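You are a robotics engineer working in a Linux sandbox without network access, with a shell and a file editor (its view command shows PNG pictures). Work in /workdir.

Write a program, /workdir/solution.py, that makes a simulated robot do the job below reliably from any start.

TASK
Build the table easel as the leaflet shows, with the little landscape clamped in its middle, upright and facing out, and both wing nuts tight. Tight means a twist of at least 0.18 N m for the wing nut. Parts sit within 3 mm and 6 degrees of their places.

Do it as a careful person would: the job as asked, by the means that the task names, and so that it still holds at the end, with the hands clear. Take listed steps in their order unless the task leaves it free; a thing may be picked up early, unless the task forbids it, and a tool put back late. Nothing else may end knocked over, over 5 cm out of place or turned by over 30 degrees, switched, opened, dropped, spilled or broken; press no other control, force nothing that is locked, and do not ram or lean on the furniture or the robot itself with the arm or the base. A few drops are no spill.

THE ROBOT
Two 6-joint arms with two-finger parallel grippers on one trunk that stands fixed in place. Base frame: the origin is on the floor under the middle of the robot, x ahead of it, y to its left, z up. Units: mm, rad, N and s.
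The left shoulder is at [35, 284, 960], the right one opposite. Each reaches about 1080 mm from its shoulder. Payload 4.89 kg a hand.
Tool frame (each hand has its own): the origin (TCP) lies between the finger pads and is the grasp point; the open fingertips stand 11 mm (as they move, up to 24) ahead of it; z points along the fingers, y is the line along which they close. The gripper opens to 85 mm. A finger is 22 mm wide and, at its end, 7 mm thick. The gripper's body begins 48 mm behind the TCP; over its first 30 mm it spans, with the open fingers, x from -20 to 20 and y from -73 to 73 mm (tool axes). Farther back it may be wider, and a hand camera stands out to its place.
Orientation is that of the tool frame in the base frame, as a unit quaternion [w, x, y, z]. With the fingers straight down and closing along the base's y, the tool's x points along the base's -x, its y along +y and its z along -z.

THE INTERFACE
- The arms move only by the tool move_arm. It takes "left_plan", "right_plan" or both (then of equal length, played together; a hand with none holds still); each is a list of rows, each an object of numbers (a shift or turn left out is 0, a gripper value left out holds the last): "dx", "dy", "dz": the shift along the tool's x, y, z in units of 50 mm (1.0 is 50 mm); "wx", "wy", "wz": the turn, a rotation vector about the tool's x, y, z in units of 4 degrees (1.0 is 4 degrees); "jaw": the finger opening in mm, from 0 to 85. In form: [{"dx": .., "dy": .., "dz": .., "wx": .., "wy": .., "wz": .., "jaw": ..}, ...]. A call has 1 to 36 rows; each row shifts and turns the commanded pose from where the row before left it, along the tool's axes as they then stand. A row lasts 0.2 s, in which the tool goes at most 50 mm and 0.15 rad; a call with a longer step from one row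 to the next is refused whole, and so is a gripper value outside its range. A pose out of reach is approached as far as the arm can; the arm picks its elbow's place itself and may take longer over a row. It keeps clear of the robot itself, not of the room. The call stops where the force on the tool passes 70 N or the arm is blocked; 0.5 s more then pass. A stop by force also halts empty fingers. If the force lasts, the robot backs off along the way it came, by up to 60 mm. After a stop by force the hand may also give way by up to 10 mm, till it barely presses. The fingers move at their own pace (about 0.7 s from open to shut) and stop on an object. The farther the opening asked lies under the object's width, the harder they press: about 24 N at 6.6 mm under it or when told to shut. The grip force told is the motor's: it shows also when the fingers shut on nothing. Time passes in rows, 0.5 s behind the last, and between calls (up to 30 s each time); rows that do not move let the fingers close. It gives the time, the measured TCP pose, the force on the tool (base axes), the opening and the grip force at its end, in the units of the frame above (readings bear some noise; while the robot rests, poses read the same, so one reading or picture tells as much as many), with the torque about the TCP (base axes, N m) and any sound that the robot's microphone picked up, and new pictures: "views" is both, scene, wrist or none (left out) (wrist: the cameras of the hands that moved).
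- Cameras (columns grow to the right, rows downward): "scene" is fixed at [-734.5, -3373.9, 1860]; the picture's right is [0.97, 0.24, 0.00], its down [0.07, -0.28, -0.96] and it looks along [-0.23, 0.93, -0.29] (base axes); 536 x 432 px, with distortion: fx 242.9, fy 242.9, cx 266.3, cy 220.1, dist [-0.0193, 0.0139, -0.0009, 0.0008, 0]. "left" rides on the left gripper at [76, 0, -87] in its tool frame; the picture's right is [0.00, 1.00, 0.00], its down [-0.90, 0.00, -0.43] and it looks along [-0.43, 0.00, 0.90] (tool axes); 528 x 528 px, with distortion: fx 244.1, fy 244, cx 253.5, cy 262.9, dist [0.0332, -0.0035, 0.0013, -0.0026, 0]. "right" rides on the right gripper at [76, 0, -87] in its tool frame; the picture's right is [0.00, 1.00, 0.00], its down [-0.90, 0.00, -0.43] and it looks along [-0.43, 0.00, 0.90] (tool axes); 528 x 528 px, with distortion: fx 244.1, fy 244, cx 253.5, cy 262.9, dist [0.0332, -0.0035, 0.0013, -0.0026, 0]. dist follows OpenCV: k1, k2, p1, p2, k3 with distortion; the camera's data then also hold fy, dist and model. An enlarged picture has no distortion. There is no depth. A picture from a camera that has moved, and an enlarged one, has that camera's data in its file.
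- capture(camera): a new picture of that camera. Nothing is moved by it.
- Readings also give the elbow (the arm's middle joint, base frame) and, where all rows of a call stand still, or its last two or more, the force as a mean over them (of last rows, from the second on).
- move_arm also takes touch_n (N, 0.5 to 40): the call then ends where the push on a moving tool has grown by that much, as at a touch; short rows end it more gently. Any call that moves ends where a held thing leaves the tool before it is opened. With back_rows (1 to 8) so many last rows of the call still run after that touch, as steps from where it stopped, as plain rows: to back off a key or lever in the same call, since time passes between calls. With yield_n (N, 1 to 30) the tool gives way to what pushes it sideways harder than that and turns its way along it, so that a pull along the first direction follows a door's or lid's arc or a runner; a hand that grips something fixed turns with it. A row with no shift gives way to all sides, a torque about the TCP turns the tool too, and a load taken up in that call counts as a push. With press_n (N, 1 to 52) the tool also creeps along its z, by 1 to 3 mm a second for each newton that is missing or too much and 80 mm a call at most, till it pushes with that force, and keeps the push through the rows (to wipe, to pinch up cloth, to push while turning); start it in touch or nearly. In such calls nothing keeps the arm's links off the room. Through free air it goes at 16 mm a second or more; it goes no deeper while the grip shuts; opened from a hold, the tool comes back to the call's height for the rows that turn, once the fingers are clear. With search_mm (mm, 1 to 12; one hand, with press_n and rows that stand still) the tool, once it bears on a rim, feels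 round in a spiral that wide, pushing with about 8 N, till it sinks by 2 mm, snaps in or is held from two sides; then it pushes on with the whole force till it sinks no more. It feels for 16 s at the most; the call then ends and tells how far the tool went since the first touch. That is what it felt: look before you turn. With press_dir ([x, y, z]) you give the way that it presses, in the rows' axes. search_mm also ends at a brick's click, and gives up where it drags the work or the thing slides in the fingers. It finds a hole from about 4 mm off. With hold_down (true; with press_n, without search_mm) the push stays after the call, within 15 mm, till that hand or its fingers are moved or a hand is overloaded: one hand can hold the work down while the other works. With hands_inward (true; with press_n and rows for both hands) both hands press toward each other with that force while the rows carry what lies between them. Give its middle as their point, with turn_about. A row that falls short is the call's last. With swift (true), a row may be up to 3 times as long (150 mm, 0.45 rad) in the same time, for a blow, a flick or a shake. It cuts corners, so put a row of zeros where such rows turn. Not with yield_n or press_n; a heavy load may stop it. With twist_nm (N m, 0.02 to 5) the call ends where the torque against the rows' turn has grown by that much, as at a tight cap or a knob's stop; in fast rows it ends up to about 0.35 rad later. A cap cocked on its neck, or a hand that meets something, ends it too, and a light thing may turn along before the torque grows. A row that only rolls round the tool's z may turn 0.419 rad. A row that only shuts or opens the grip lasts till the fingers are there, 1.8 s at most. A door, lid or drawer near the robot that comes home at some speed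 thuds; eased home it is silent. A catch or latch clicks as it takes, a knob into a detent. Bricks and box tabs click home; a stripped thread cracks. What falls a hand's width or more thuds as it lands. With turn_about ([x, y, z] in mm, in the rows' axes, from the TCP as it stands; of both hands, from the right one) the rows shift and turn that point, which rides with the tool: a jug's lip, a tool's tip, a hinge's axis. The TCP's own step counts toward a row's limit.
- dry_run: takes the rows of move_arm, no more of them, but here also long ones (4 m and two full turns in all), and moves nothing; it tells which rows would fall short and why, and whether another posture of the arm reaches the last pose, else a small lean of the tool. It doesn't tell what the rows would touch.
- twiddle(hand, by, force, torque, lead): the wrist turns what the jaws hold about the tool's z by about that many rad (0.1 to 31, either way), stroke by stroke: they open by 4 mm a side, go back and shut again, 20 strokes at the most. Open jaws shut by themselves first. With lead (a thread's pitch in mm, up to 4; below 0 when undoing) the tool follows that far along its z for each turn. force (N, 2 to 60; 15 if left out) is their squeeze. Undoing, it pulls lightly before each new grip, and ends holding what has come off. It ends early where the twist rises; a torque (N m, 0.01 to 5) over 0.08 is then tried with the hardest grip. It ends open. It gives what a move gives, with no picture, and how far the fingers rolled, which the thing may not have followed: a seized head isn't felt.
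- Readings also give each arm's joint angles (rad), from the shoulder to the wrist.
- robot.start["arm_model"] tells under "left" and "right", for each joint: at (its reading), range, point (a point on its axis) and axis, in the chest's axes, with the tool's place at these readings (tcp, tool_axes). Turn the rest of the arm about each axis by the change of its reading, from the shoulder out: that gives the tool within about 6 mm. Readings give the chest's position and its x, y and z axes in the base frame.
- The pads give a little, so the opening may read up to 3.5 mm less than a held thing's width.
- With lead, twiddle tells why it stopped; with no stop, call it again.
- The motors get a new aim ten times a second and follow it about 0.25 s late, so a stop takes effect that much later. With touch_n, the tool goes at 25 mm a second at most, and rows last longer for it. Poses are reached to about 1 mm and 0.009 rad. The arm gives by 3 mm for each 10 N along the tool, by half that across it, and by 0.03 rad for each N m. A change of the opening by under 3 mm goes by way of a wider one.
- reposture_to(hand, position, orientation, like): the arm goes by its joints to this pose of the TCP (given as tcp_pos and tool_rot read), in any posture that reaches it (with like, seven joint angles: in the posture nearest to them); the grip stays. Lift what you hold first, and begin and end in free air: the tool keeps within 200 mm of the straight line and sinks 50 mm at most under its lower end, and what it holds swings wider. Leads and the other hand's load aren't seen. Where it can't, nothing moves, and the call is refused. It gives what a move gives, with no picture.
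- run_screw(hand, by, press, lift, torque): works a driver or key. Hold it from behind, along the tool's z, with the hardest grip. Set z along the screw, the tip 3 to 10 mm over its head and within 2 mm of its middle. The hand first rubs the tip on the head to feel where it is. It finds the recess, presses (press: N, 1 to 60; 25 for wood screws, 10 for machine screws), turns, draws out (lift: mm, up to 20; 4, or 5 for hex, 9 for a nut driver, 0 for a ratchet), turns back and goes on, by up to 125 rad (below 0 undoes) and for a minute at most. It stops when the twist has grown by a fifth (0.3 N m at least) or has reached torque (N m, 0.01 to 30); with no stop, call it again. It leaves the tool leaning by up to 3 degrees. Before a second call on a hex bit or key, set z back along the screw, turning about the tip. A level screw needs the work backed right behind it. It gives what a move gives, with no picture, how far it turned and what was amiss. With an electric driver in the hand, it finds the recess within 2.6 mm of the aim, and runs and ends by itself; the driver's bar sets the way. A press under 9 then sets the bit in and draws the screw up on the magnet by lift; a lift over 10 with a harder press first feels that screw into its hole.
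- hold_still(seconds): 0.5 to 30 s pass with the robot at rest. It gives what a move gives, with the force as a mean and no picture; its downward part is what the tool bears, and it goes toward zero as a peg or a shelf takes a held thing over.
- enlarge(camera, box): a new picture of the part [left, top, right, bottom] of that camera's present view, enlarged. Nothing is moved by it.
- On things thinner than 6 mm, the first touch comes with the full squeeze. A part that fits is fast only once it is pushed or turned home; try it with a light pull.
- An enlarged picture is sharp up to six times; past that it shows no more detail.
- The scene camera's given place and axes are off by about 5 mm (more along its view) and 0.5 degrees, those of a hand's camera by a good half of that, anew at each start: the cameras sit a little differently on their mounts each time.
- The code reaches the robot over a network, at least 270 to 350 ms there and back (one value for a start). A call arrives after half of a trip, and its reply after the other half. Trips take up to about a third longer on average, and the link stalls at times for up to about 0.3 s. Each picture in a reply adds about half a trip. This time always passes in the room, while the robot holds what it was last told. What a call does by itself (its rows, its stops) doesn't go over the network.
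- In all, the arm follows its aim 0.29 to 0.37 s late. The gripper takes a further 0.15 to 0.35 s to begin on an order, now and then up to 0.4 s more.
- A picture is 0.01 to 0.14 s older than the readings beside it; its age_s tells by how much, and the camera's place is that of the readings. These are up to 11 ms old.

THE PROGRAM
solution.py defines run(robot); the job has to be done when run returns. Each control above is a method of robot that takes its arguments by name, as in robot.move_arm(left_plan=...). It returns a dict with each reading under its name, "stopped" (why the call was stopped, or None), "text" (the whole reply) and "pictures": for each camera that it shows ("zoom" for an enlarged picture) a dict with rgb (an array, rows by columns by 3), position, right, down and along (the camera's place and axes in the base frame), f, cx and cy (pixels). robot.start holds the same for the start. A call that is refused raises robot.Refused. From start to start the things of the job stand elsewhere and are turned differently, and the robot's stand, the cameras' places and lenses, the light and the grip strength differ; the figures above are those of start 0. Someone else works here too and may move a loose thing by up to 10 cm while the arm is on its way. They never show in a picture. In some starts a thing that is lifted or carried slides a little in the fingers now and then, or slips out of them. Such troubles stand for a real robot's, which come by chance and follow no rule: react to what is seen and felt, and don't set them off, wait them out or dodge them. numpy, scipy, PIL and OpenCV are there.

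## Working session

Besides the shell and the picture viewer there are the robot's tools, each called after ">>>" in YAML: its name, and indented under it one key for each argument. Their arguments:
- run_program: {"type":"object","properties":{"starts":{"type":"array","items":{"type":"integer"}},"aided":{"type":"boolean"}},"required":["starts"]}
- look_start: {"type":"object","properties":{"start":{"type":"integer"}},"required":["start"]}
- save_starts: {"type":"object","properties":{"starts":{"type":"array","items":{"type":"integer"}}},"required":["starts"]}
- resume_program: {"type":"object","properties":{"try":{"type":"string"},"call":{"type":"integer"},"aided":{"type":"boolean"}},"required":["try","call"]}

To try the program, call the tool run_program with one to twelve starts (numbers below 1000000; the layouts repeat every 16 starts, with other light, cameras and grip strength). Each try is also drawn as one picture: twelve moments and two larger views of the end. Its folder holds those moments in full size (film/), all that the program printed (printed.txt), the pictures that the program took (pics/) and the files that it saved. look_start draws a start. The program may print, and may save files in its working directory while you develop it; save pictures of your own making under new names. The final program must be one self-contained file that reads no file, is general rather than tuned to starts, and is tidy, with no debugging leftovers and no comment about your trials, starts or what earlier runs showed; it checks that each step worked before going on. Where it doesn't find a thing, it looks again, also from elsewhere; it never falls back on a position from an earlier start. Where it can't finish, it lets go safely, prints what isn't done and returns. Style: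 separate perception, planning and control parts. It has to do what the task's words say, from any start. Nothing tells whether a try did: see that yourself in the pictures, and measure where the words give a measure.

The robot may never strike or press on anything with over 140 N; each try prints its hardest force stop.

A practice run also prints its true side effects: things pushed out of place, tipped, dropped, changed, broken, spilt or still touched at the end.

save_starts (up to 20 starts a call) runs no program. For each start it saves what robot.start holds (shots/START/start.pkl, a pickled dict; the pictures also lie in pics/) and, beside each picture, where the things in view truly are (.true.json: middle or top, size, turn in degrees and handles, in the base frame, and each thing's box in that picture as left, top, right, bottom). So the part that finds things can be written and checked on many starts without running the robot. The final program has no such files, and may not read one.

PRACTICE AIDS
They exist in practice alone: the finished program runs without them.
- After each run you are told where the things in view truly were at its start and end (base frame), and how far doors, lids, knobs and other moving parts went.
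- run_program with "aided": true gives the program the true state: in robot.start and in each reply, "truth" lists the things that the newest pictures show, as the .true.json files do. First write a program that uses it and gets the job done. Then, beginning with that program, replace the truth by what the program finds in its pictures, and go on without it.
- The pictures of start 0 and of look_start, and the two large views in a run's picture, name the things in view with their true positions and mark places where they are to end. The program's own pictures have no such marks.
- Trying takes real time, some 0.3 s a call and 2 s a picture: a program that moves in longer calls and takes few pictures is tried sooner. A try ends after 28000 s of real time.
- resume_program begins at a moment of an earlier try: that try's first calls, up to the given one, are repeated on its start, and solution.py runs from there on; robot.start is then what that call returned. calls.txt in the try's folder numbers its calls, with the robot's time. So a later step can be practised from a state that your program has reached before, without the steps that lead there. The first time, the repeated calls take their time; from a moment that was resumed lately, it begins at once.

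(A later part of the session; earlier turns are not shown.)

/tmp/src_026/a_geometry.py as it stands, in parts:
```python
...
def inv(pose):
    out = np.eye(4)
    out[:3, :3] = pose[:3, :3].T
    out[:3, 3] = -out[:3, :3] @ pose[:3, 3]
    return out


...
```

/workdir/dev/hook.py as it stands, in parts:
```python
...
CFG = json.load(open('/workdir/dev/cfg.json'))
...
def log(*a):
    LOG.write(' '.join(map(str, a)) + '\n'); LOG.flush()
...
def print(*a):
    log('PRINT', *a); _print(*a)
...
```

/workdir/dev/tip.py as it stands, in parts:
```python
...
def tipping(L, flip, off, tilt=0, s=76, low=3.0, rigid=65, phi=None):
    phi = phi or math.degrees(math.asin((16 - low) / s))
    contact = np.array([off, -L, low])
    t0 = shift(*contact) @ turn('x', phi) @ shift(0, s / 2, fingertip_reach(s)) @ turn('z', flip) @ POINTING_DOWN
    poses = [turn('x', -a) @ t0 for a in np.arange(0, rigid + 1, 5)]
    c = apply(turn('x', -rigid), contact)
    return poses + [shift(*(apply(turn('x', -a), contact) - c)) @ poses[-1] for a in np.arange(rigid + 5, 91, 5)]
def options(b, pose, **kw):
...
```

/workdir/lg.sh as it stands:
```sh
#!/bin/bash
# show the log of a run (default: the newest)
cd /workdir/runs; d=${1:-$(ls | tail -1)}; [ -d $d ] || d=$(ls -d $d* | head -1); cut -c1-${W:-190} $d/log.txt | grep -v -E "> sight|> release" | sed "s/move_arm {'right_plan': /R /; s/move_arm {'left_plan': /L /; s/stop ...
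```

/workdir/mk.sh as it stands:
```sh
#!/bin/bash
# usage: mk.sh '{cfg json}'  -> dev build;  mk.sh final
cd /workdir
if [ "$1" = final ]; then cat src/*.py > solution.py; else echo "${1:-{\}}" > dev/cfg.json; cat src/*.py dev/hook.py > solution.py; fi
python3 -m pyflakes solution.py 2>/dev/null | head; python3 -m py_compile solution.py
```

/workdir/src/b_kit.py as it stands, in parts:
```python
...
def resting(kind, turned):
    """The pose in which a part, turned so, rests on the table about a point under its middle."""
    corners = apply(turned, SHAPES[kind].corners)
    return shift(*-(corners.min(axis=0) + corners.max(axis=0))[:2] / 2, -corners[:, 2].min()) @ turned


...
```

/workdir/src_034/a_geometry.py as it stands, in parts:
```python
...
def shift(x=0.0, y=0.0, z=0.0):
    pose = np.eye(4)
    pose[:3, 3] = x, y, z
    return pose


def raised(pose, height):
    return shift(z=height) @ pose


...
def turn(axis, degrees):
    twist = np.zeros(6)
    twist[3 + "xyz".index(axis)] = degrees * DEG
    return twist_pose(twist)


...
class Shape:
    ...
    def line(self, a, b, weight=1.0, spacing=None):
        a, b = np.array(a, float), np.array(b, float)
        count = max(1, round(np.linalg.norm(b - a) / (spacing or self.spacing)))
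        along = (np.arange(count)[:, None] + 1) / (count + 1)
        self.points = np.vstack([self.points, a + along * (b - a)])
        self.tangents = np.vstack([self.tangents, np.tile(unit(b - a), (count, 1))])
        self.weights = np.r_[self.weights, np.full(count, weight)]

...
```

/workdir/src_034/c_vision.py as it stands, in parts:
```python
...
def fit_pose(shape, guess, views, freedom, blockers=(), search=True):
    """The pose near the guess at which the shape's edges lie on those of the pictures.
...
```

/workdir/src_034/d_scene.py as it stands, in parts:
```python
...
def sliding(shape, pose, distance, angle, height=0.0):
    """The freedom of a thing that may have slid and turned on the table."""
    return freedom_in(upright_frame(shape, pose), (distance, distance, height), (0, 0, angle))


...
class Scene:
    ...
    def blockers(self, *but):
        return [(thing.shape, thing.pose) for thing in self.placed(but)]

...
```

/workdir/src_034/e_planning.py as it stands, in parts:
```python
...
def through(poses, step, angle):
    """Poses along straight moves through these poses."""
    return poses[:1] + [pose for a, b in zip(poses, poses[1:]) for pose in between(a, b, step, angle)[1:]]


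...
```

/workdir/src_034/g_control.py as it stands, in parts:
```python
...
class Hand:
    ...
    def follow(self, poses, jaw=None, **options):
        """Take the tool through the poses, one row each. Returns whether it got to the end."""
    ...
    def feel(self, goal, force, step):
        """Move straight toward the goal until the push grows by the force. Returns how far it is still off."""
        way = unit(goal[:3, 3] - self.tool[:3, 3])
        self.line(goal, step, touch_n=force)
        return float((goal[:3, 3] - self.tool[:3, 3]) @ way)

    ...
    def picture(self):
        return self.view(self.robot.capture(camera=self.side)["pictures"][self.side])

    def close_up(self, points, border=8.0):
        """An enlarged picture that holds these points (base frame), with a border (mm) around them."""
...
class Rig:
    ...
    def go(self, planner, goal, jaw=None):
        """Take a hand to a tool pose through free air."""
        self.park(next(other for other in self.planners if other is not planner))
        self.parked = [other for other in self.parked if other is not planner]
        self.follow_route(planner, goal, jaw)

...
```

```bash
cd /workdir; cat > dev/e14.py <<'E'
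G = dict(globals()); exec(open('/workdir/dev/tip.py').read(), G); tipping, options = G['tipping'], G['options']
sc = b.scene; th = sc.canvas
def truth(hand):
    hand.picture(); return [t for t in robot.truth if t['name'] == 'little landscape'][0]
def show(hand, tag):
    t = truth(hand); log('RESULT', tag, t['centre'], t['yaw'], t['tilt'], t['foot_top_z'], 'F', hand.force, 'gap', hand.opening); return t
t = truth(b.rig.planners[0].hand)
def prepare(S, t):
    th.pose = shift(*t['centre'][:2], sc.table) @ turn('z', t['yaw']) @ resting('canvas', turn('x', 90))
    ops = [o for o in options(b, th.pose, rigid=60, s=S) if o[0] < 1e9 and o[1].hand.calibrated]
    ops.sort(key=lambda o: o[0] + (o[3] > 150) * CFG.get('long', 5))
    _, pl, H, L, k, flip, *_ = ops[0]; hand = pl.hand
    b.rig.go(pl, raised(H @ tipping(L, flip, 0, s=S)[0], 45), S + 6)
    v = [hand.picture(), hand.close_up(th.corners)]
    th.pose = fit_pose(th.shape, th.pose, v, sliding(th.shape, th.pose, 2, 1, 0.5), sc.blockers(th))
    return pl, hand, G['hinges'](th.pose, sc.table)[k][0], L, flip
for S, pre, pre1, jaw, push, rigid, cut in CFG['tries']:
    pl, hand, H, L, flip = prepare(S, t)
    ps = [H @ p for p in tipping(L, flip, 0, s=S, rigid=rigid)]
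    hand.line(raised(ps[0], 6), 10.0); log('   left', hand.feel(raised(ps[0], -6), 3.0, 1.0))
    base = hand.aim @ inv(ps[0])
    ps = [shift(*(H[:3, 1] * push * min(i / 4, 1))) @ raised(base @ p, -np.interp(5 * i, (20, 90), (pre, pre1))) for i, p in enumerate(ps)]
    hand.line(ps[0], 2.0); hand.follow([hand.aim], jaw=jaw); show(hand, 'shut')
    marks = [0] + cut + [18]
    for i, j in zip(marks, marks[1:]):
        hand.follow(through(ps[i:j + 1], 14.0, 5.1)[1:]); t = show(hand, 'tau %d' % (5 * j))
        if t['tilt'] > 88: break
    hand.line(raised(hand.aim, 8), 2.0); hand.line(raised(hand.aim, 70), 10.0); t = show(hand, 'end')
    print(S, pre, jaw, L, t['tilt'], t['centre'])
    if t['tilt'] != 90 or t['centre'][2] > 740: break
E
./mk.sh '{"script":"/workdir/dev/e14.py","state":"/workdir/runs/036_start140/state_127.pkl","tries":[[76,7,2,62,6,65,[8,13,16]],[76,8,4,62,8,65,[13]]]}'
```

```text
(no output)
```

>>> resume_program:
  try: "036_start140"
  call: 127
  aided: true

```text
start 140: the program ran to its end; ended at 440 s after 21 calls; force stops 0; side effects: none; picture: runs/039_start140/film.png
truly, at the start (base frame, mm): easel base middle [687.0, 57.0, 741.0], turned -41.0 degrees; easel upright middle [544.0, 123.0, 727.0], turned -44.0 degrees; easel upright middle [553.0, 218.0, 727.0], turned -46.0 degrees; dark easel ledge middle [589.0, -88.0, 735.0], turned -40.0 degrees; little landscape middle [955.0, -34.0, 791.0], turned -48.0 degrees; pale easel clamp middle [867.0, -150.0, 732.0], turned -48.0 degrees; head rail middle [762.0, -221.0, 727.0], turned -42.0 degrees; wing nut middle [734.0, -307.0, 729.0], turned -133.0 degrees; brass thumb nut middle [829.0, -349.0, 735.0], turned -45.0 degrees; brass thumb nut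 middle [866.0, -386.0, 735.0], turned -45.0 degrees; fittings board middle [885.0, -406.0, 728.0], turned -45.0 degrees; leaflet middle [914.0, 224.0, 853.0], turned -47.0 degrees; fibre washer middle [903.0, -423.0, 739.0], turned -45.0 degrees
truly, at the end (base frame, mm): easel base middle [687.0, 53.0, 741.0], turned -41.0 degrees; easel upright middle [646.0, 89.0, 859.0], turned -41.0 degrees; easel upright middle [728.0, 17.0, 859.0], turned -41.0 degrees; dark easel ledge middle [682.0, 46.0, 797.0], turned -41.0 degrees; little landscape middle [525.0, -148.0, 785.0], turned 128.0 degrees; pale easel clamp middle [867.0, -150.0, 732.0], turned -48.0 degrees; head rail middle [762.0, -221.0, 727.0], turned -42.0 degrees; wing nut middle [734.0, -307.0, 729.0], turned -133.0 degrees; wing nut middle [845.0, -38.0, 729.0], turned -38.0 degrees; brass thumb nut middle [829.0, -349.0, 735.0], turned -45.0 degrees
76 7 62 129.5 1 [526.0, -147.0, 785.0]
calls 148 cpu 5 real 64
```

```bash
cd /workdir; W=200 ./lg.sh | grep -E "RESULT|PRINT|left the"
```

```text
RESULT shut [592.0, -97.0, 728.0] 127.0 90 [720.0, 736.0] F [1.4 2.3 19. ] gap 74.4
RESULT tau 40 [568.0, -115.0, 764.0] 127.0 54 [719.0, 809.0] F [3.6 -0.4 16.7] gap 71.5
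RESULT tau 65 [552.0, -127.0, 780.0] 128.0 30 [719.0, 840.0] F [5.9 0.9 25.3] gap 68.9
 #142 t432 R 3} tcp [539.6 -137. 824.8] F [2.7 1.3 6.9] T [10. -11. 0.] gap 63.1 row3: the held thing left the tool; the commanded pose is now th
 EXTRA {row3: the held thing left the tool; the commanded pose is now the measured one}
RESULT tau 80 [546.0, -132.0, 782.0] 128.0 24 [720.0, 845.0] F [2.7 1.3 6.9] gap 63.1
RESULT tau 90 [528.0, -146.0, 785.0] 128.0 3 [720.0, 850.0] F [-2.3 0.9 27.1] gap 67.9
RESULT end [526.0, -147.0, 785.0] 128.0 1 [720.0, 850.0] F [0. 0.3 0. ] gap 62.3
PRINT 76 7 62 129.5 1 [526.0, -147.0, 785.0]
PRINT calls 148 cpu 5 real 64
```

```bash
cd /workdir; ls; wc -l src/*; cat mk.sh; ls runs | tail -20
```

```text
__pycache__
data
dev
lg.sh
mk.sh
pics
runs
shots
solution.py
solution_035.py
src
src_033
src_034
start0
truth_tab.py
   175 src/a_geometry.py
   213 src/b_kit.py
   263 src/c_vision.py
   207 src/d_detect.py
   279 src/d_scene.py
   294 src/e_planning.py
   301 src/f_grips.py
   191 src/g_control.py
   291 src/h_looking.py
    96 src/i_nuts.py
   272 src/j_job.py
  2582 total
#!/bin/bash
# usage: mk.sh '{cfg json}'  -> dev build;  mk.sh final
cd /workdir
if [ "$1" = final ]; then cat src/*.py > solution.py; else echo "${1:-{\}}" > dev/cfg.json; cat src/*.py dev/hook.py > solution.py; fi
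python3 -m pyflakes solution.py 2>/dev/null | head; python3 -m py_compile solution.py
032_start7
033_start10
033_start3
033_start6
033_start8
034_start103
034_start106
034_start114
034_start121
035_start1000
035_start1001
035_start1002
035_start1003
036_start128
036_start130
036_start133
036_start140
037_start140
038_start140
039_start140
```

```bash
cd /workdir; cat src/a_geometry.py src/b_kit.py
```

```text
import collections
import functools
import itertools
import math

import cv2
import numpy as np
from numpy.linalg import inv
from scipy import ndimage
from scipy.spatial import ConvexHull, cKDTree
from scipy.spatial.transform import Rotation

# ======================================================================================
# Geometry. Poses are 4 x 4 matrices, lengths are in mm, angles in degrees unless noted.
# ======================================================================================

UP = np.array([0.0, 0.0, 1.0])
DEG = math.pi / 180


def shift(x=0.0, y=0.0, z=0.0):
    pose = np.eye(4)
    pose[:3, 3] = x, y, z
    return pose


def raised(pose, height):
    return shift(z=height) @ pose


def twist_pose(twist):
    """Pose from a shift (mm) and a rotation vector (rad)."""
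    pose = shift(*twist[:3])
    pose[:3, :3] = cv2.Rodrigues(np.asarray(twist[3:], float))[0]
    return pose


def pose_twist(pose):
    return np.r_[pose[:3, 3], Rotation.from_matrix(pose[:3, :3]).as_rotvec()]


def turn(axis, degrees):
    twist = np.zeros(6)
    twist[3 + "xyz".index(axis)] = degrees * DEG
    return twist_pose(twist)


def apply(pose, points):
    return np.asarray(points, float) @ pose[:3, :3].T + pose[:3, 3]


def pose_from_axes(axes, origin):
    """Pose with these (slightly rounded) x, y and z axes."""
    u, _, vt = np.linalg.svd(np.array(axes, float).T)
    pose = shift(*origin)
    pose[:3, :3] = u @ vt
    return pose


def unit(v):
    return v / np.maximum(np.linalg.norm(v, axis=-1, keepdims=True), 1e-9)


def heading(pose):
    return math.atan2(pose[1, 0], pose[0, 0]) / DEG


def lean(pose):
    """Angle between the pose's z axis and the vertical."""
    return math.acos(np.clip(pose[2, 2], -1, 1)) / DEG


def pose_slant(tool):
    """Angle between the fingers and straight down."""
    return 180 - lean(tool)


def first(pair):
    return pair[0]


def gap_between(a, b):
    """Distance and angle between two poses."""
    twist = pose_twist(inv(a) @ b)
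    return np.linalg.norm(twist[:3]), np.linalg.norm(twist[3:]) / DEG


def box_corners(xs, ys, zs):
    return np.array(list(itertools.product(xs, ys, zs)), float)


def circle(centre, radius, count=16):
    a = (np.arange(count) + 0.5) * 2 * math.pi / count
    return np.c_[np.cos(a), np.sin(a), 0 * a] * radius + centre


class Solid:
    """A convex body, as the planes n . x + d <= 0."""

    def __init__(self, corners):
        self.corners = np.asarray(corners, float)
        self.planes = np.unique(ConvexHull(self.corners).equations.round(6), axis=0)

    def clearance(self, points):
        """A lower bound of each point's distance; below zero inside."""
        return (points @ self.planes[:, :3].T + self.planes[:, 3]).max(axis=-1)

    def hides(self, points, eye, margin):
        """Which lines of sight pass through the body, grown by the margin."""
        at_point = points @ self.planes[:, :3].T + self.planes[:, 3] - margin
        at_eye = self.planes[:, :3] @ eye + self.planes[:, 3] - margin
        with np.errstate(divide="ignore", invalid="ignore"):
            crossing = at_point / (at_point - at_eye)
        enter = np.where(at_point > 0, np.where(at_eye > 0, 2.0, crossing), 0.0).max(axis=1)
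        leave = np.where((at_point <= 0) & (at_eye > 0), crossing, 1.0).min(axis=1)
        return enter < leave


class Shape:
    """A thing's convex solids, and the edges and round outlines that show in pictures."""

    def __init__(self, spacing=3.0):
        self.spacing = spacing
        self.solids, self.rods = [], []
        self.points, self.tangents = np.zeros((0, 3)), np.zeros((0, 3))
        self.weights = np.zeros(0)
        self.corners = self.low = self.high = None

    def solid(self, corners):
        self.solids.append(Solid(corners))
        self.corners = np.vstack([solid.corners for solid in self.solids])
        self.low, self.high = self.corners.min(axis=0), self.corners.max(axis=0)

    def line(self, a, b, weight=1.0, spacing=None):
        a, b = np.array(a, float), np.array(b, float)
        count = max(1, round(np.linalg.norm(b - a) / (spacing or self.spacing)))
        along = (np.arange(count)[:, None] + 1) / (count + 1)
        self.points = np.vstack([self.points, a + along * (b - a)])
        self.tangents = np.vstack([self.tangents, np.tile(unit(b - a), (count, 1))])
        self.weights = np.r_[self.weights, np.full(count, weight)]

    def loop(self, corners, weight=1.0, spacing=None):
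        for a, b in zip(corners, np.roll(corners, -1, axis=0)):
            self.line(a, b, weight, spacing)

    def tube(self, first, second, weight=1.0):
        """The edges of a prism or frustum between two like polygons."""
        self.loop(first, weight)
        self.loop(second, weight)
        for a, b in zip(first, second):
            self.line(a, b, weight)

    def rod(self, a, b, radius, count):
        """The outline of a cylinder, which depends on where it is seen from."""
        a, b = np.array(a, float), np.array(b, float)
        along = (np.arange(count)[:, None] + 0.5) / count
        self.rods.append((a + along * (b - a), unit(b - a), radius))

    def outline(self, eye):
        """Edge points, tangents and weights that the shape itself leaves in view."""
        points, tangents, weights = [self.points], [self.tangents], [self.weights]
        for centres, axis, radius in self.rods:
            side = unit(np.cross(axis, centres - eye)) * radius
            points += [centres + side, centres - side]
            tangents.append(np.tile(axis, (2 * len(centres), 1)))
            weights.append(np.ones(2 * len(centres)))
        points, tangents, weights = map(np.concatenate, (points, tangents, weights))
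        seen = ~self.hides(points, eye, -0.3)
        return points[seen], tangents[seen], weights[seen]

    def hides(self, points, eye, margin):
        hidden = np.zeros(len(points), bool)
        for solid in self.solids:
            hidden |= solid.hides(points, eye, margin)
        return hidden


# ======================================================================================
# The kit. Each part's frame has x along its length, y to the easel's back, z up and its
# origin under its middle. Seats are the parts' places in the frame of the base.
# ======================================================================================

POST_X = 55.0            # mortises, holes and studs lie this far from the middle
BASE_TOP = 42.0
MORTISE_FLOOR = 6.0
SHOULDER = 245.0         # heights along an upright, from its foot
STUD_TIP = 267.0
PIN_TOP = 55.5
LEDGE_HOLE_Y, LEDGE_TOP, GROOVE_FLOOR = 8.5, 30.0, 16.0
LIP = (-26.4, -19.8)
CLAMP_HOLE_Y, CLAMP_GROOVE, CLAMP_TOP = 10.5, 7.0, 24.0
CANVAS_Y, CANVAS_TOP = -19.6, 130.0
HOLDER_FLOOR, HOLDER_TOP = 6.0, 20.0
RAIL_TOP = 14.0
HUB = 15.0
WINGSPAN = 39.0
THREAD_PITCH = 1.0


def rectangle(x, y, z, length, width):
    return np.array([[x + i * length / 2, y + j * width / 2, z] for i, j in ((-1, -1), (1, -1), (1, 1), (-1, 1))])


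def section(profile, x):
    return np.array([[x, y, z] for y, z in profile], float)


def block_shape(length, width, height, across=3.0):
    """A block whose edges across its width have a spacing of their own."""
    shape = Shape()
    low, high = rectangle(0, 0, 0.3, length, width), rectangle(0, 0, height, length, width)
    for k in range(4):
        shape.line(low[k], high[k])
        for face in low, high:
            shape.line(face[k - 1], face[k], spacing=None if k % 2 else across)
    shape.solid(np.vstack([low, high]))
    return shape


def base_shape():
    shape = Shape()
    profile = [(-89.8, 1.0), (-89.8, 16.2), (-35.6, 41.6), (35.6, 41.6), (89.8, 16.2), (89.8, 1.0)]
    for side in (-1, 1):
        inner, outer = section(profile, side * 78.3), section(profile, side * 103.9)
        shape.solid(np.vstack([inner, outer]))
        shape.loop(inner)
        shape.loop(outer)
        for corner in (0, 1, 4, 5):
            shape.line(inner[corner], outer[corner])
        shape.loop(rectangle(side * POST_X, 0, BASE_TOP, 20.6, 14.5), spacing=1.5)
        for z in (1.0, BASE_TOP):
            shape.line((-78, side * 20, z), (78, side * 20, z))
    shape.solid(box_corners((-78.3, 78.3), (-20, 20), (1.0, BASE_TOP)))
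    return shape


def upright_shape():
    shape = Shape(4.0)
    foot, neck = rectangle(0, 0, 0, 20, 13.9), rectangle(0, 0, SHOULDER - 8.2, 20, 13.9)
    top = rectangle(0, 0, SHOULDER - 0.2, 14.5, 8.7)
    shape.loop(foot, spacing=1.2)
    shape.loop(top, spacing=1.2)
    for low, middle, high in zip(foot, neck, top):
        shape.line(low, middle)
        shape.line(middle, high, spacing=1.2)
    shape.solid(np.vstack([foot, neck, top]))
    shape.rod((0, 0, SHOULDER + 1), (0, 0, STUD_TIP - 1.5), 2.85, 14)
    shape.loop(circle((0, 0, STUD_TIP - 0.3), 2.4, 12))
    shape.solid(np.vstack([circle((0, 0, z), 2.7, 8) for z in (SHOULDER, STUD_TIP - 0.5)]))
    for side in (-1, 1):
        shape.rod((side * 10.5, 0, PIN_TOP - 3), (side * 15, 0, PIN_TOP - 3), 2.95, 5)
    return shape


def grooved_shape(length, height, groove, floor, hole_y):
    """A bar with two holes and a groove, which opens upward if its floor is the higher half's."""
    shape = Shape()
    rim, back = (height, 0.5) if floor > height / 2 else (0.5, height)
    front, rear = groove
    profile = [(-26.4, back), (-26.4, rim), (front, rim), (front, floor),
               (rear, floor), (rear, rim), (26.4, rim), (26.4, back)]
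    ends = (-length / 2, length / 2)
    shape.tube(section(profile, ends[0]), section(profile, ends[1]))
    for ys, z in (((-26.4, front), rim), ((-26.4, 26.4), floor), ((rear, 26.4), rim)):
        shape.solid(box_corners(ends, ys, (back, z)))
    for side, z in itertools.product((-1, 1), (0.5, height)):
        shape.loop(rectangle(side * POST_X, hole_y, z, 21.4, 15.0), spacing=1.5)
    return shape


def rail_shape():
    shape = block_shape(149.7, 23.8, RAIL_TOP)
    for side, z in itertools.product((-1, 1), (0.3, RAIL_TOP)):
        shape.loop(circle((side * POST_X, 0, z), 4.2))
    return shape


def stud_shape():
    """What shows of an upright above the rail, about the point where it comes out."""
    shape, tip = Shape(), STUD_TIP - SHOULDER - RAIL_TOP
    shape.rod((0, 0, 0.5), (0, 0, tip - 1.5), 2.9, 10)
    shape.loop(circle((0, 0, tip), 1.95, 24))
    shape.loop(circle((0, 0, tip - 1.0), 2.9, 24), 0.6)
    shape.solid(np.vstack([circle((0, 0, z), 1.9, 8) for z in (0.0, tip - 0.5)]))
    return shape


def nut_shape():
    shape = Shape(1.5)
    shape.solid(np.vstack([circle((0, 0, z), 7.45) for z in (0.5, 10.8)]))
    shape.rod((0, 0, 1), (0, 0, 10), 7.45, 5)
    for z, radius, count in ((0.7, 7.45, 20), (10.8, 7.2, 20), (10.8, 3.45, 12)):
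        shape.loop(circle((0, 0, z), radius, count))
    wing = [(7.2, 4.2), (12.0, 5.7), (19.4, 13.0), (17.6, 18.9), (12.1, 18.9), (4.9, 10.8)]
    for side in (-1, 1):
        faces = [np.array([[side * x, y, z] for x, z in wing]) for y in (-1.6, 1.6)]
        shape.solid(np.vstack(faces))
        for face, k in itertools.product(faces, range(5)):
            shape.line(face[k], face[k + 1])
        for k in (2, 3, 4):
            shape.line(faces[0][k], faces[1][k])
    return shape


def holder_shape():
    shape = Shape()
    for side in (-1, 1):
        low, high = (rectangle(0, side * 17.5, z, 90, 17) for z in (0.5, HOLDER_TOP))
        shape.tube(low, high)
        shape.solid(np.vstack([low, high]))
    return shape


def leaflet_shape():
    shape = Shape(8.0)
    profile = [(-96, 0), (0, 265), (96, 0)]
    left, right = section(profile, -210), section(profile, 210)
    shape.solid(np.vstack([left, right]))
    shape.loop([left[0], right[0], right[1], left[1]])
    return shape


SHAPES = {
    "base": base_shape(),
    "upright": upright_shape(),
    "ledge": grooved_shape(199.8, LEDGE_TOP, (LIP[1], -2.4), GROOVE_FLOOR, LEDGE_HOLE_Y),
    "canvas": block_shape(179.4, 15.9, CANVAS_TOP - 0.5, 1.2),
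    "clamp": grooved_shape(149.8, CLAMP_TOP, (-18.5, 0.3), CLAMP_GROOVE, CLAMP_HOLE_Y),
    "rail": rail_shape(),
    "stud": stud_shape(),
    "nut": nut_shape(),
    "holder": holder_shape(),
    "leaflet": leaflet_shape(),
}

LEDGE_Z = MORTISE_FLOOR + PIN_TOP
CANVAS_Z = LEDGE_Z + GROOVE_FLOOR
RAIL_Z = MORTISE_FLOOR + SHOULDER
STUD_Z = MORTISE_FLOOR + STUD_TIP
SEATS = {
    "upright": [shift(side * POST_X, 0, MORTISE_FLOOR) for side in (-1, 1)],
    "ledge": [shift(0, -LEDGE_HOLE_Y, LEDGE_Z)],
    "canvas": [shift(0, CANVAS_Y, CANVAS_Z)],
    "clamp": [shift(0, -CLAMP_HOLE_Y, CANVAS_Z + CANVAS_TOP - CLAMP_GROOVE)],
    "rail": [shift(0, 0, RAIL_Z)],
    "nut": [shift(side * POST_X, 0, RAIL_Z + RAIL_TOP) for side in (-1, 1)],
}


def resting(kind, turned):
    """The pose in which a part, turned so, rests on the table about a point under its middle."""
    corners = apply(turned, SHAPES[kind].corners)
    return shift(*-(corners.min(axis=0) + corners.max(axis=0))[:2] / 2, -corners[:, 2].min()) @ turned


def bar_rests(kind, rolls):
    """A bar rolled over by these angles, and standing on either end."""
    return [resting(kind, turned) for turned in [turn("x", roll) for roll in rolls] + [turn("y", 90), turn("y", -90)]]


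# How each thing may rest on the table: as it should, and toppled.
RESTS = {kind: [np.eye(4)] for kind in SHAPES}
RESTS["upright"] = [shift(0, SHOULDER / 2, 7) @ turn("x", 90)]
RESTS["canvas"] += [shift(z=HOLDER_FLOOR), shift(z=HOLDER_TOP)]
TOPPLED = collections.defaultdict(list, {
    "ledge": bar_rests("ledge", (180, 90, -90)),
    "clamp": bar_rests("clamp", (180, 90, -90)),
    "rail": bar_rests("rail", (90,)),
    "nut": [resting("nut", turn("x", tilt) @ turn("z", roll)) for tilt, roll in ((90, 16.5), (90, -16.5), (126, 0))],
})
ONE_SIDED = ("upright", "ledge", "canvas", "clamp")


def nearest_rest(kind, pose):
    return max(RESTS[kind] + TOPPLED[kind], key=lambda rest: rest[2, :3] @ pose[2, :3])


def is_propped(kind, pose):
    """Whether a part in this pose has one end clearly off the table."""
    tilt = lean(pose @ inv(nearest_rest(kind, pose)))
    return tilt * DEG * np.ptp(SHAPES[kind].corners, axis=0).max() > 7.0


def settled(kind, pose, table=0.0):
    """The pose in which a part comes to rest on the table when it is let go in this one."""
    rest = nearest_rest(kind, pose)
    frame = pose @ inv(rest)
    return shift(*frame[:2, 3], table) @ turn("z", heading(frame)) @ rest
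```

```bash
cd /workdir; cat src/j_job.py
```

```text
# ======================================================================================
# Control, part 4: the steps of the job.
# ======================================================================================

ORDER = ("upright", "ledge", "canvas", "clamp", "rail", "nut")
BEARS_ON = {"upright": (), "ledge": ("upright",), "canvas": ("ledge",), "clamp": ("upright", "canvas"),
            "rail": ("upright", "clamp"), "nut": ("rail",)}
NUDGES = ((0, 0), (0, 0), (0, -1), (1, 0), (0, 1), (-1, 0))    # mm along the seat's x and y, try after try
SEATED = 2.8    # mm over its seat at which a part counts as down
STAYS = {"upright": 18.0, "ledge": math.inf, "clamp": math.inf}    # and up to which it stays in if it is let go


class Builder:
    """Takes the parts up and mounts them, in the leaflet's order."""

    ROUNDS = 14      # carries allowed for one part
    SETBACKS = 5     # and how many of them may go wrong

    def __init__(self, robot):
        self.rig = Rig(robot)
        self.scene = self.rig.scene
        self.looker = Looker(self.rig)
        self.chooser = Chooser(self.scene, self.rig.planners)
        self.faults = []

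    def holder(self):
        """The planner of the hand that holds a part, or None."""
        return next((planner for planner in self.rig.planners if planner.hand.load), None)

    def approach(self, thing, carry):
        """Bring the open hand to stand before the thing. Returns whether it still lies as was planned for."""
        planner, grip = carry.planner, carry.grip
        self.rig.go(planner, thing.pose @ grip.pose @ shift(z=-STANDOFF), grip.opening)
        return (self.looker.check_loose(planner, thing)
                and self.chooser.pick_cost(planner, thing, thing.pose, grip) < math.inf)

    def grasp(self, thing, hand, grip):
        """Close the hand on the thing before which it stands."""
        tool, before = thing.pose @ grip.pose, hand.aim
        hand.line(between(before, tool, 9.0, 180)[1])
        least = HUB / 2 if thing.kind == "nut" and not grip.mounts else grip.width - 4.5
        if hand.feel(tool, 5.0, 4.0) > 4.0 or not least < hand.grip(0.0) < grip.width + 2.0:
            hand.grip(grip.opening)
            hand.line(before, 8.0)
            raise Trouble(f"the fingers missed the {thing.kind}")
        along = (inv(hand.tool) @ thing.pose - inv(grip.pose))[:3, 3]
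        hand.load, hand.hold = thing, grip._replace(pose=grip.pose @ shift(-along[0], 0, -along[2]), width=hand.opening)
        thing.pose = thing.seat = None
        self.scene.holder_empty |= thing is self.scene.canvas

    def release(self, planner):
        """Open the hand and take it off its part."""
        hand, thing = planner.hand, planner.hand.load
        thing.pose, hand.load = hand.tool @ hand.held, None
        hand.grip(hand.hold.opening)
        hand.line(self.chooser.retreat(planner, thing, hand.aim, hand.hold.opening)[1], 8.0)

    def fetch(self, kind):
        """Take up the next part of a kind. Returns what to do with it, or None if things lie otherwise by now."""
        for thing in self.scene.of_kind(kind):
            if thing.pose is None:
                self.looker.relocate(self.rig.surveyor(), thing, self.scene.base.middle)
                return None
        thing, carry = self.chooser.next_carry(kind)
        if carry is None:
            self.looker.relocate(self.rig.surveyor(), thing, thing.middle)
            raise Trouble(f"no hand can get at the {kind}")
        hand = carry.planner.hand
        if not hand.calibrated:
            self.looker.calibrate(carry.planner)
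        if not self.approach(thing, carry):
            return None
        self.grasp(thing, hand, carry.grip)
        hand.line(raised(hand.aim, LIFT), 8.0)
        return carry

    def set_down(self, carry):
        """Put the held part on the table."""
        planner, hand = carry.planner, carry.planner.hand
        thing, hold = hand.load, hand.hold
        self.rig.go(planner, raised(carry.goal, LIFT) @ hold.pose)
        seen = self.looker.fit_load(hand, [hand.picture()]) > 0.5
        if not seen:
            hand.hold = hold
        if hand.feel(raised(carry.goal, 5) @ hand.hold.pose, 3.0, 5.0) > 2.5 and seen:
            self.scene.shunned.append(carry.goal[:3, 3])
            hand.line(raised(carry.goal, LIFT) @ hand.hold.pose, 8.0)
            raise Trouble(f"something lies where the {thing.kind} was to be put")
        hand.feel(raised(carry.goal, -8) @ hand.hold.pose, 2.5, 1.0)
        self.release(planner)
        self.scene.put(thing, settled(thing.kind, carry.goal, self.scene.table))
        self.looker.check_loose(planner, thing)

    def sight(self, planner, seat):
        """Look at the held part and at where it is to go. Returns the pose that it should end in."""
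        hand, kind = planner.hand, planner.hand.load.kind
        entry = raised(self.scene.base.pose @ seat, ENTRY[kind])
        views, corners = [hand.picture()], hand.load.shape.corners
        held, low = apply(hand.tool @ hand.held, corners), corners[:, 2] <= LEDGE_TOP
        in_view = views[0].shows(held) & (corners[:, 2] <= CANVAS_TOP)
        views.append(hand.close_up(np.vstack([held[low | in_view], apply(entry, corners[low])]), 25.0))
        if self.looker.fit_load(hand, views) < 0.4:
            raise Askew(f"the {kind} does not sit in the fingers as it should")
        if self.looker.fit_easel(hand, views, BEARS_ON[kind]) < 0.35:
            self.looker.relocate_easel()
            raise Trouble("the easel was not where it had been")
        goal = self.scene.seat_pose(kind, seat, views[0].eye)
        return self.looker.fit_stud(hand, goal, views[1:]) if kind == "nut" else goal

    def enter(self, hand, tools):
        """Feel the held part through these tool poses, from the first on. Returns whether it went in."""
        if hand.load.kind != "upright":
            return hand.follow(through(tools, 1.1, 2.0)[1:], touch_n=3.0) and hand.force[2] < 3
        deeper = 4.0 - hand.feel(raised(tools[1], -4.0), 2.0, 0.7)
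        tools = [hand.aim] + [raised(tool, -deeper) for tool in tools[2:]]
        return hand.follow(through(tools, 2.5, 2.0), touch_n=10.0) and hand.force[2] < 3

    def lower(self, hand, goal):
        """Take a part that has entered down to its seat. Returns how far over it the part bears on something."""
        for nudge in NUDGES:
            tool = goal @ shift(*nudge) @ hand.hold.pose
            if hand.tool[2, 3] > tool[2, 3] + 7:
                hand.feel(raised(tool, 4), 8.0, 3.0)
            if hand.tool[2, 3] < tool[2, 3] + 7:
                hand.feel(raised(tool, -5), 5.0, 1.0)
            height = hand.tool[2, 3] - tool[2, 3]
            if height < -SEATED and not hand.stopped:
                height = math.inf
            if height < SEATED:
                break
            if hand.load.kind != "upright":
                self.looker.fit_load(hand, [hand.picture()])
            hand.line(raised(goal, (hand.tool @ hand.held)[2, 3] - goal[2, 3] + 3) @ hand.hold.pose, 3.0, 2.0)
        return height

    def withdraw(self, hand, goal):
        """Draw a part straight up off the easel. Returns False, with the part pushed back, if the easel clings to it."""
        tool = goal @ hand.hold.pose
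        depth = ENTRY[hand.load.kind] + tool[2, 3] - hand.tool[2, 3]
        clear = raised(hand.aim, max(depth, 0) + HOVER[hand.load.kind])
        drawn = hand.line(clear, 5.0) if depth < 5 else hand.feel(clear, 4.0, 3.0) < 3
        if drawn and hand.rest()[2] > -3.0:
            return True
        hand.feel(raised(tool, -5), 12.0, 2.0)
        return False

    def insert(self, carry):
        """Bring the held part into its seat, or else back to where it is clear of the easel."""
        planner, hand, seat = carry.planner, carry.planner.hand, carry.seat
        kind = hand.load.kind
        stages = entry_stages(kind, seat)
        self.rig.go(planner, self.scene.base.pose @ seat @ stages[0] @ hand.hold.pose)
        for nudge in NUDGES:
            goal = self.sight(planner, seat)
            tools = [goal @ shift(*nudge) @ stage @ hand.hold.pose for stage in stages]
            hand.line(tools[1], 10.0)
            if kind == "nut":
                wrench = Wrench(hand, goal @ shift(*nudge))
                if wrench.catch():
                    return self.fasten(hand, wrench, seat)
            elif (self.enter(hand, tools[1:]) and self.lower(hand, goal) < STAYS.get(kind, SEATED)
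                  or not self.withdraw(hand, goal)):
                return self.leave(planner, goal, seat)
            hand.line(tools[0], 6.0, 3.0)
        raise Trouble(f"the {kind} does not go in")

    def leave(self, planner, goal, seat):
        """Let go of a part in its seat and see how it sits there; grip it again and put it right if need be."""
        hand, part, grip = planner.hand, planner.hand.load, planner.hand.hold
        for tries_left in (2, 1, 0):
            self.release(planner)
            part.pose, part.seat = goal, seat
            off = self.looker.fit_mounted(hand, part)
            if off is None:
                part.seat = None
                return self.looker.relocate(planner, part, goal[:3, 3])
            if off[2] < 2.0 and (part.kind != "canvas" or abs(off[0]) < 1.5):
                return None
            if not tries_left:
                return self.faults.append(f"the {part.kind} does not sit quite in its place")
            goal = self.scene.seat_pose(part.kind, seat, goal[:3, 3])
            self.grasp(part, hand, grip)
            if part.kind == "canvas":
                hand.line(raised(hand.aim, 3.0))
                hand.line(raised(goal, max(off[2], 0) + 3.0) @ hand.hold.pose, 3.0)
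            self.lower(hand, goal)

    def fasten(self, hand, wrench, seat):
        """Tighten a nut that has caught, and take the hand off it."""
        nut, hand.load = hand.load, None
        try:
            wrench.tighten()
        finally:
            hand.grip(wrench.OPEN)
            hand.line(raised(hand.aim, STANDOFF), 8.0)
        nut.pose, nut.seat = wrench.seat @ turn("z", -wrench.angle), seat
        if wrench.height > 3.0:
            self.faults.append("a nut has jammed above the rail")

    def recover(self, planner):
        """Find the part that has slipped out of a hand."""
        hand = planner.hand
        thing, hand.load = hand.load, None
        hand.grip(hand.hold.opening)
        self.looker.relocate(planner, thing, (hand.tool @ hand.held)[:3, 3])

    def advance(self, kind, may_mount):
        """One carry of a part of this kind: into a seat, or to a better place on the table."""
        try:
            carry = self.chooser.onward(self.holder(), may_mount) if self.holder() else self.fetch(kind)
            if carry and carry.seat is None:
                self.set_down(carry)
            elif carry:
                self.insert(carry)
                if kind == "canvas":
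                    self.looker.check_facing(carry.planner)
        except Slipped as trouble:
            print(trouble)
            self.recover(self.holder())

    def mount(self, kind):
        """Bring one more part of a kind into a free seat."""
        open_seats, setbacks, may_mount = len(self.scene.open_seats(kind)), 0, True
        for _ in range(self.ROUNDS):
            try:
                self.advance(kind, may_mount)
            except Trouble as trouble:
                print(trouble)
                setbacks += 1
                may_mount = setbacks % 2 == 1 and not isinstance(trouble, Askew)
            if len(self.scene.open_seats(kind)) < open_seats:
                return
            if setbacks > self.SETBACKS:
                break
        raise Trouble(f"the {kind} could not be mounted")

    def build(self):
        self.looker.survey()
        self.scene.face_from_leaflet()
        for kind in ORDER:
            while self.scene.open_seats(kind):
                self.mount(kind)

    def put_away(self):
        """Take what is still held to a free place on the table."""
        if self.holder():
            self.advance(self.holder().hand.load.kind, False)

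    def let_go(self):
        """Lower what is still held straight down, till it touches, and open the hand."""
        planner = self.holder()
        if planner:
            hand = planner.hand
            hand.feel(raised(hand.aim, self.scene.table - hand.tool[2, 3]), 3.0, 5.0)
            self.release(planner)

    def park(self):
        for planner in self.rig.planners:
            self.rig.park(planner)


def run(robot):
    builder = Builder(robot)
    for step in builder.build, builder.put_away, builder.put_away, builder.let_go, builder.park:
        try:
            step()
        except (Trouble, robot.Refused) as trouble:
            print(trouble)
    faults = builder.faults + [f"{kind} not mounted" for kind in ORDER for _ in builder.scene.open_seats(kind)]
    print("Not done: " + "; ".join(faults) if faults else "The easel is built.")
```

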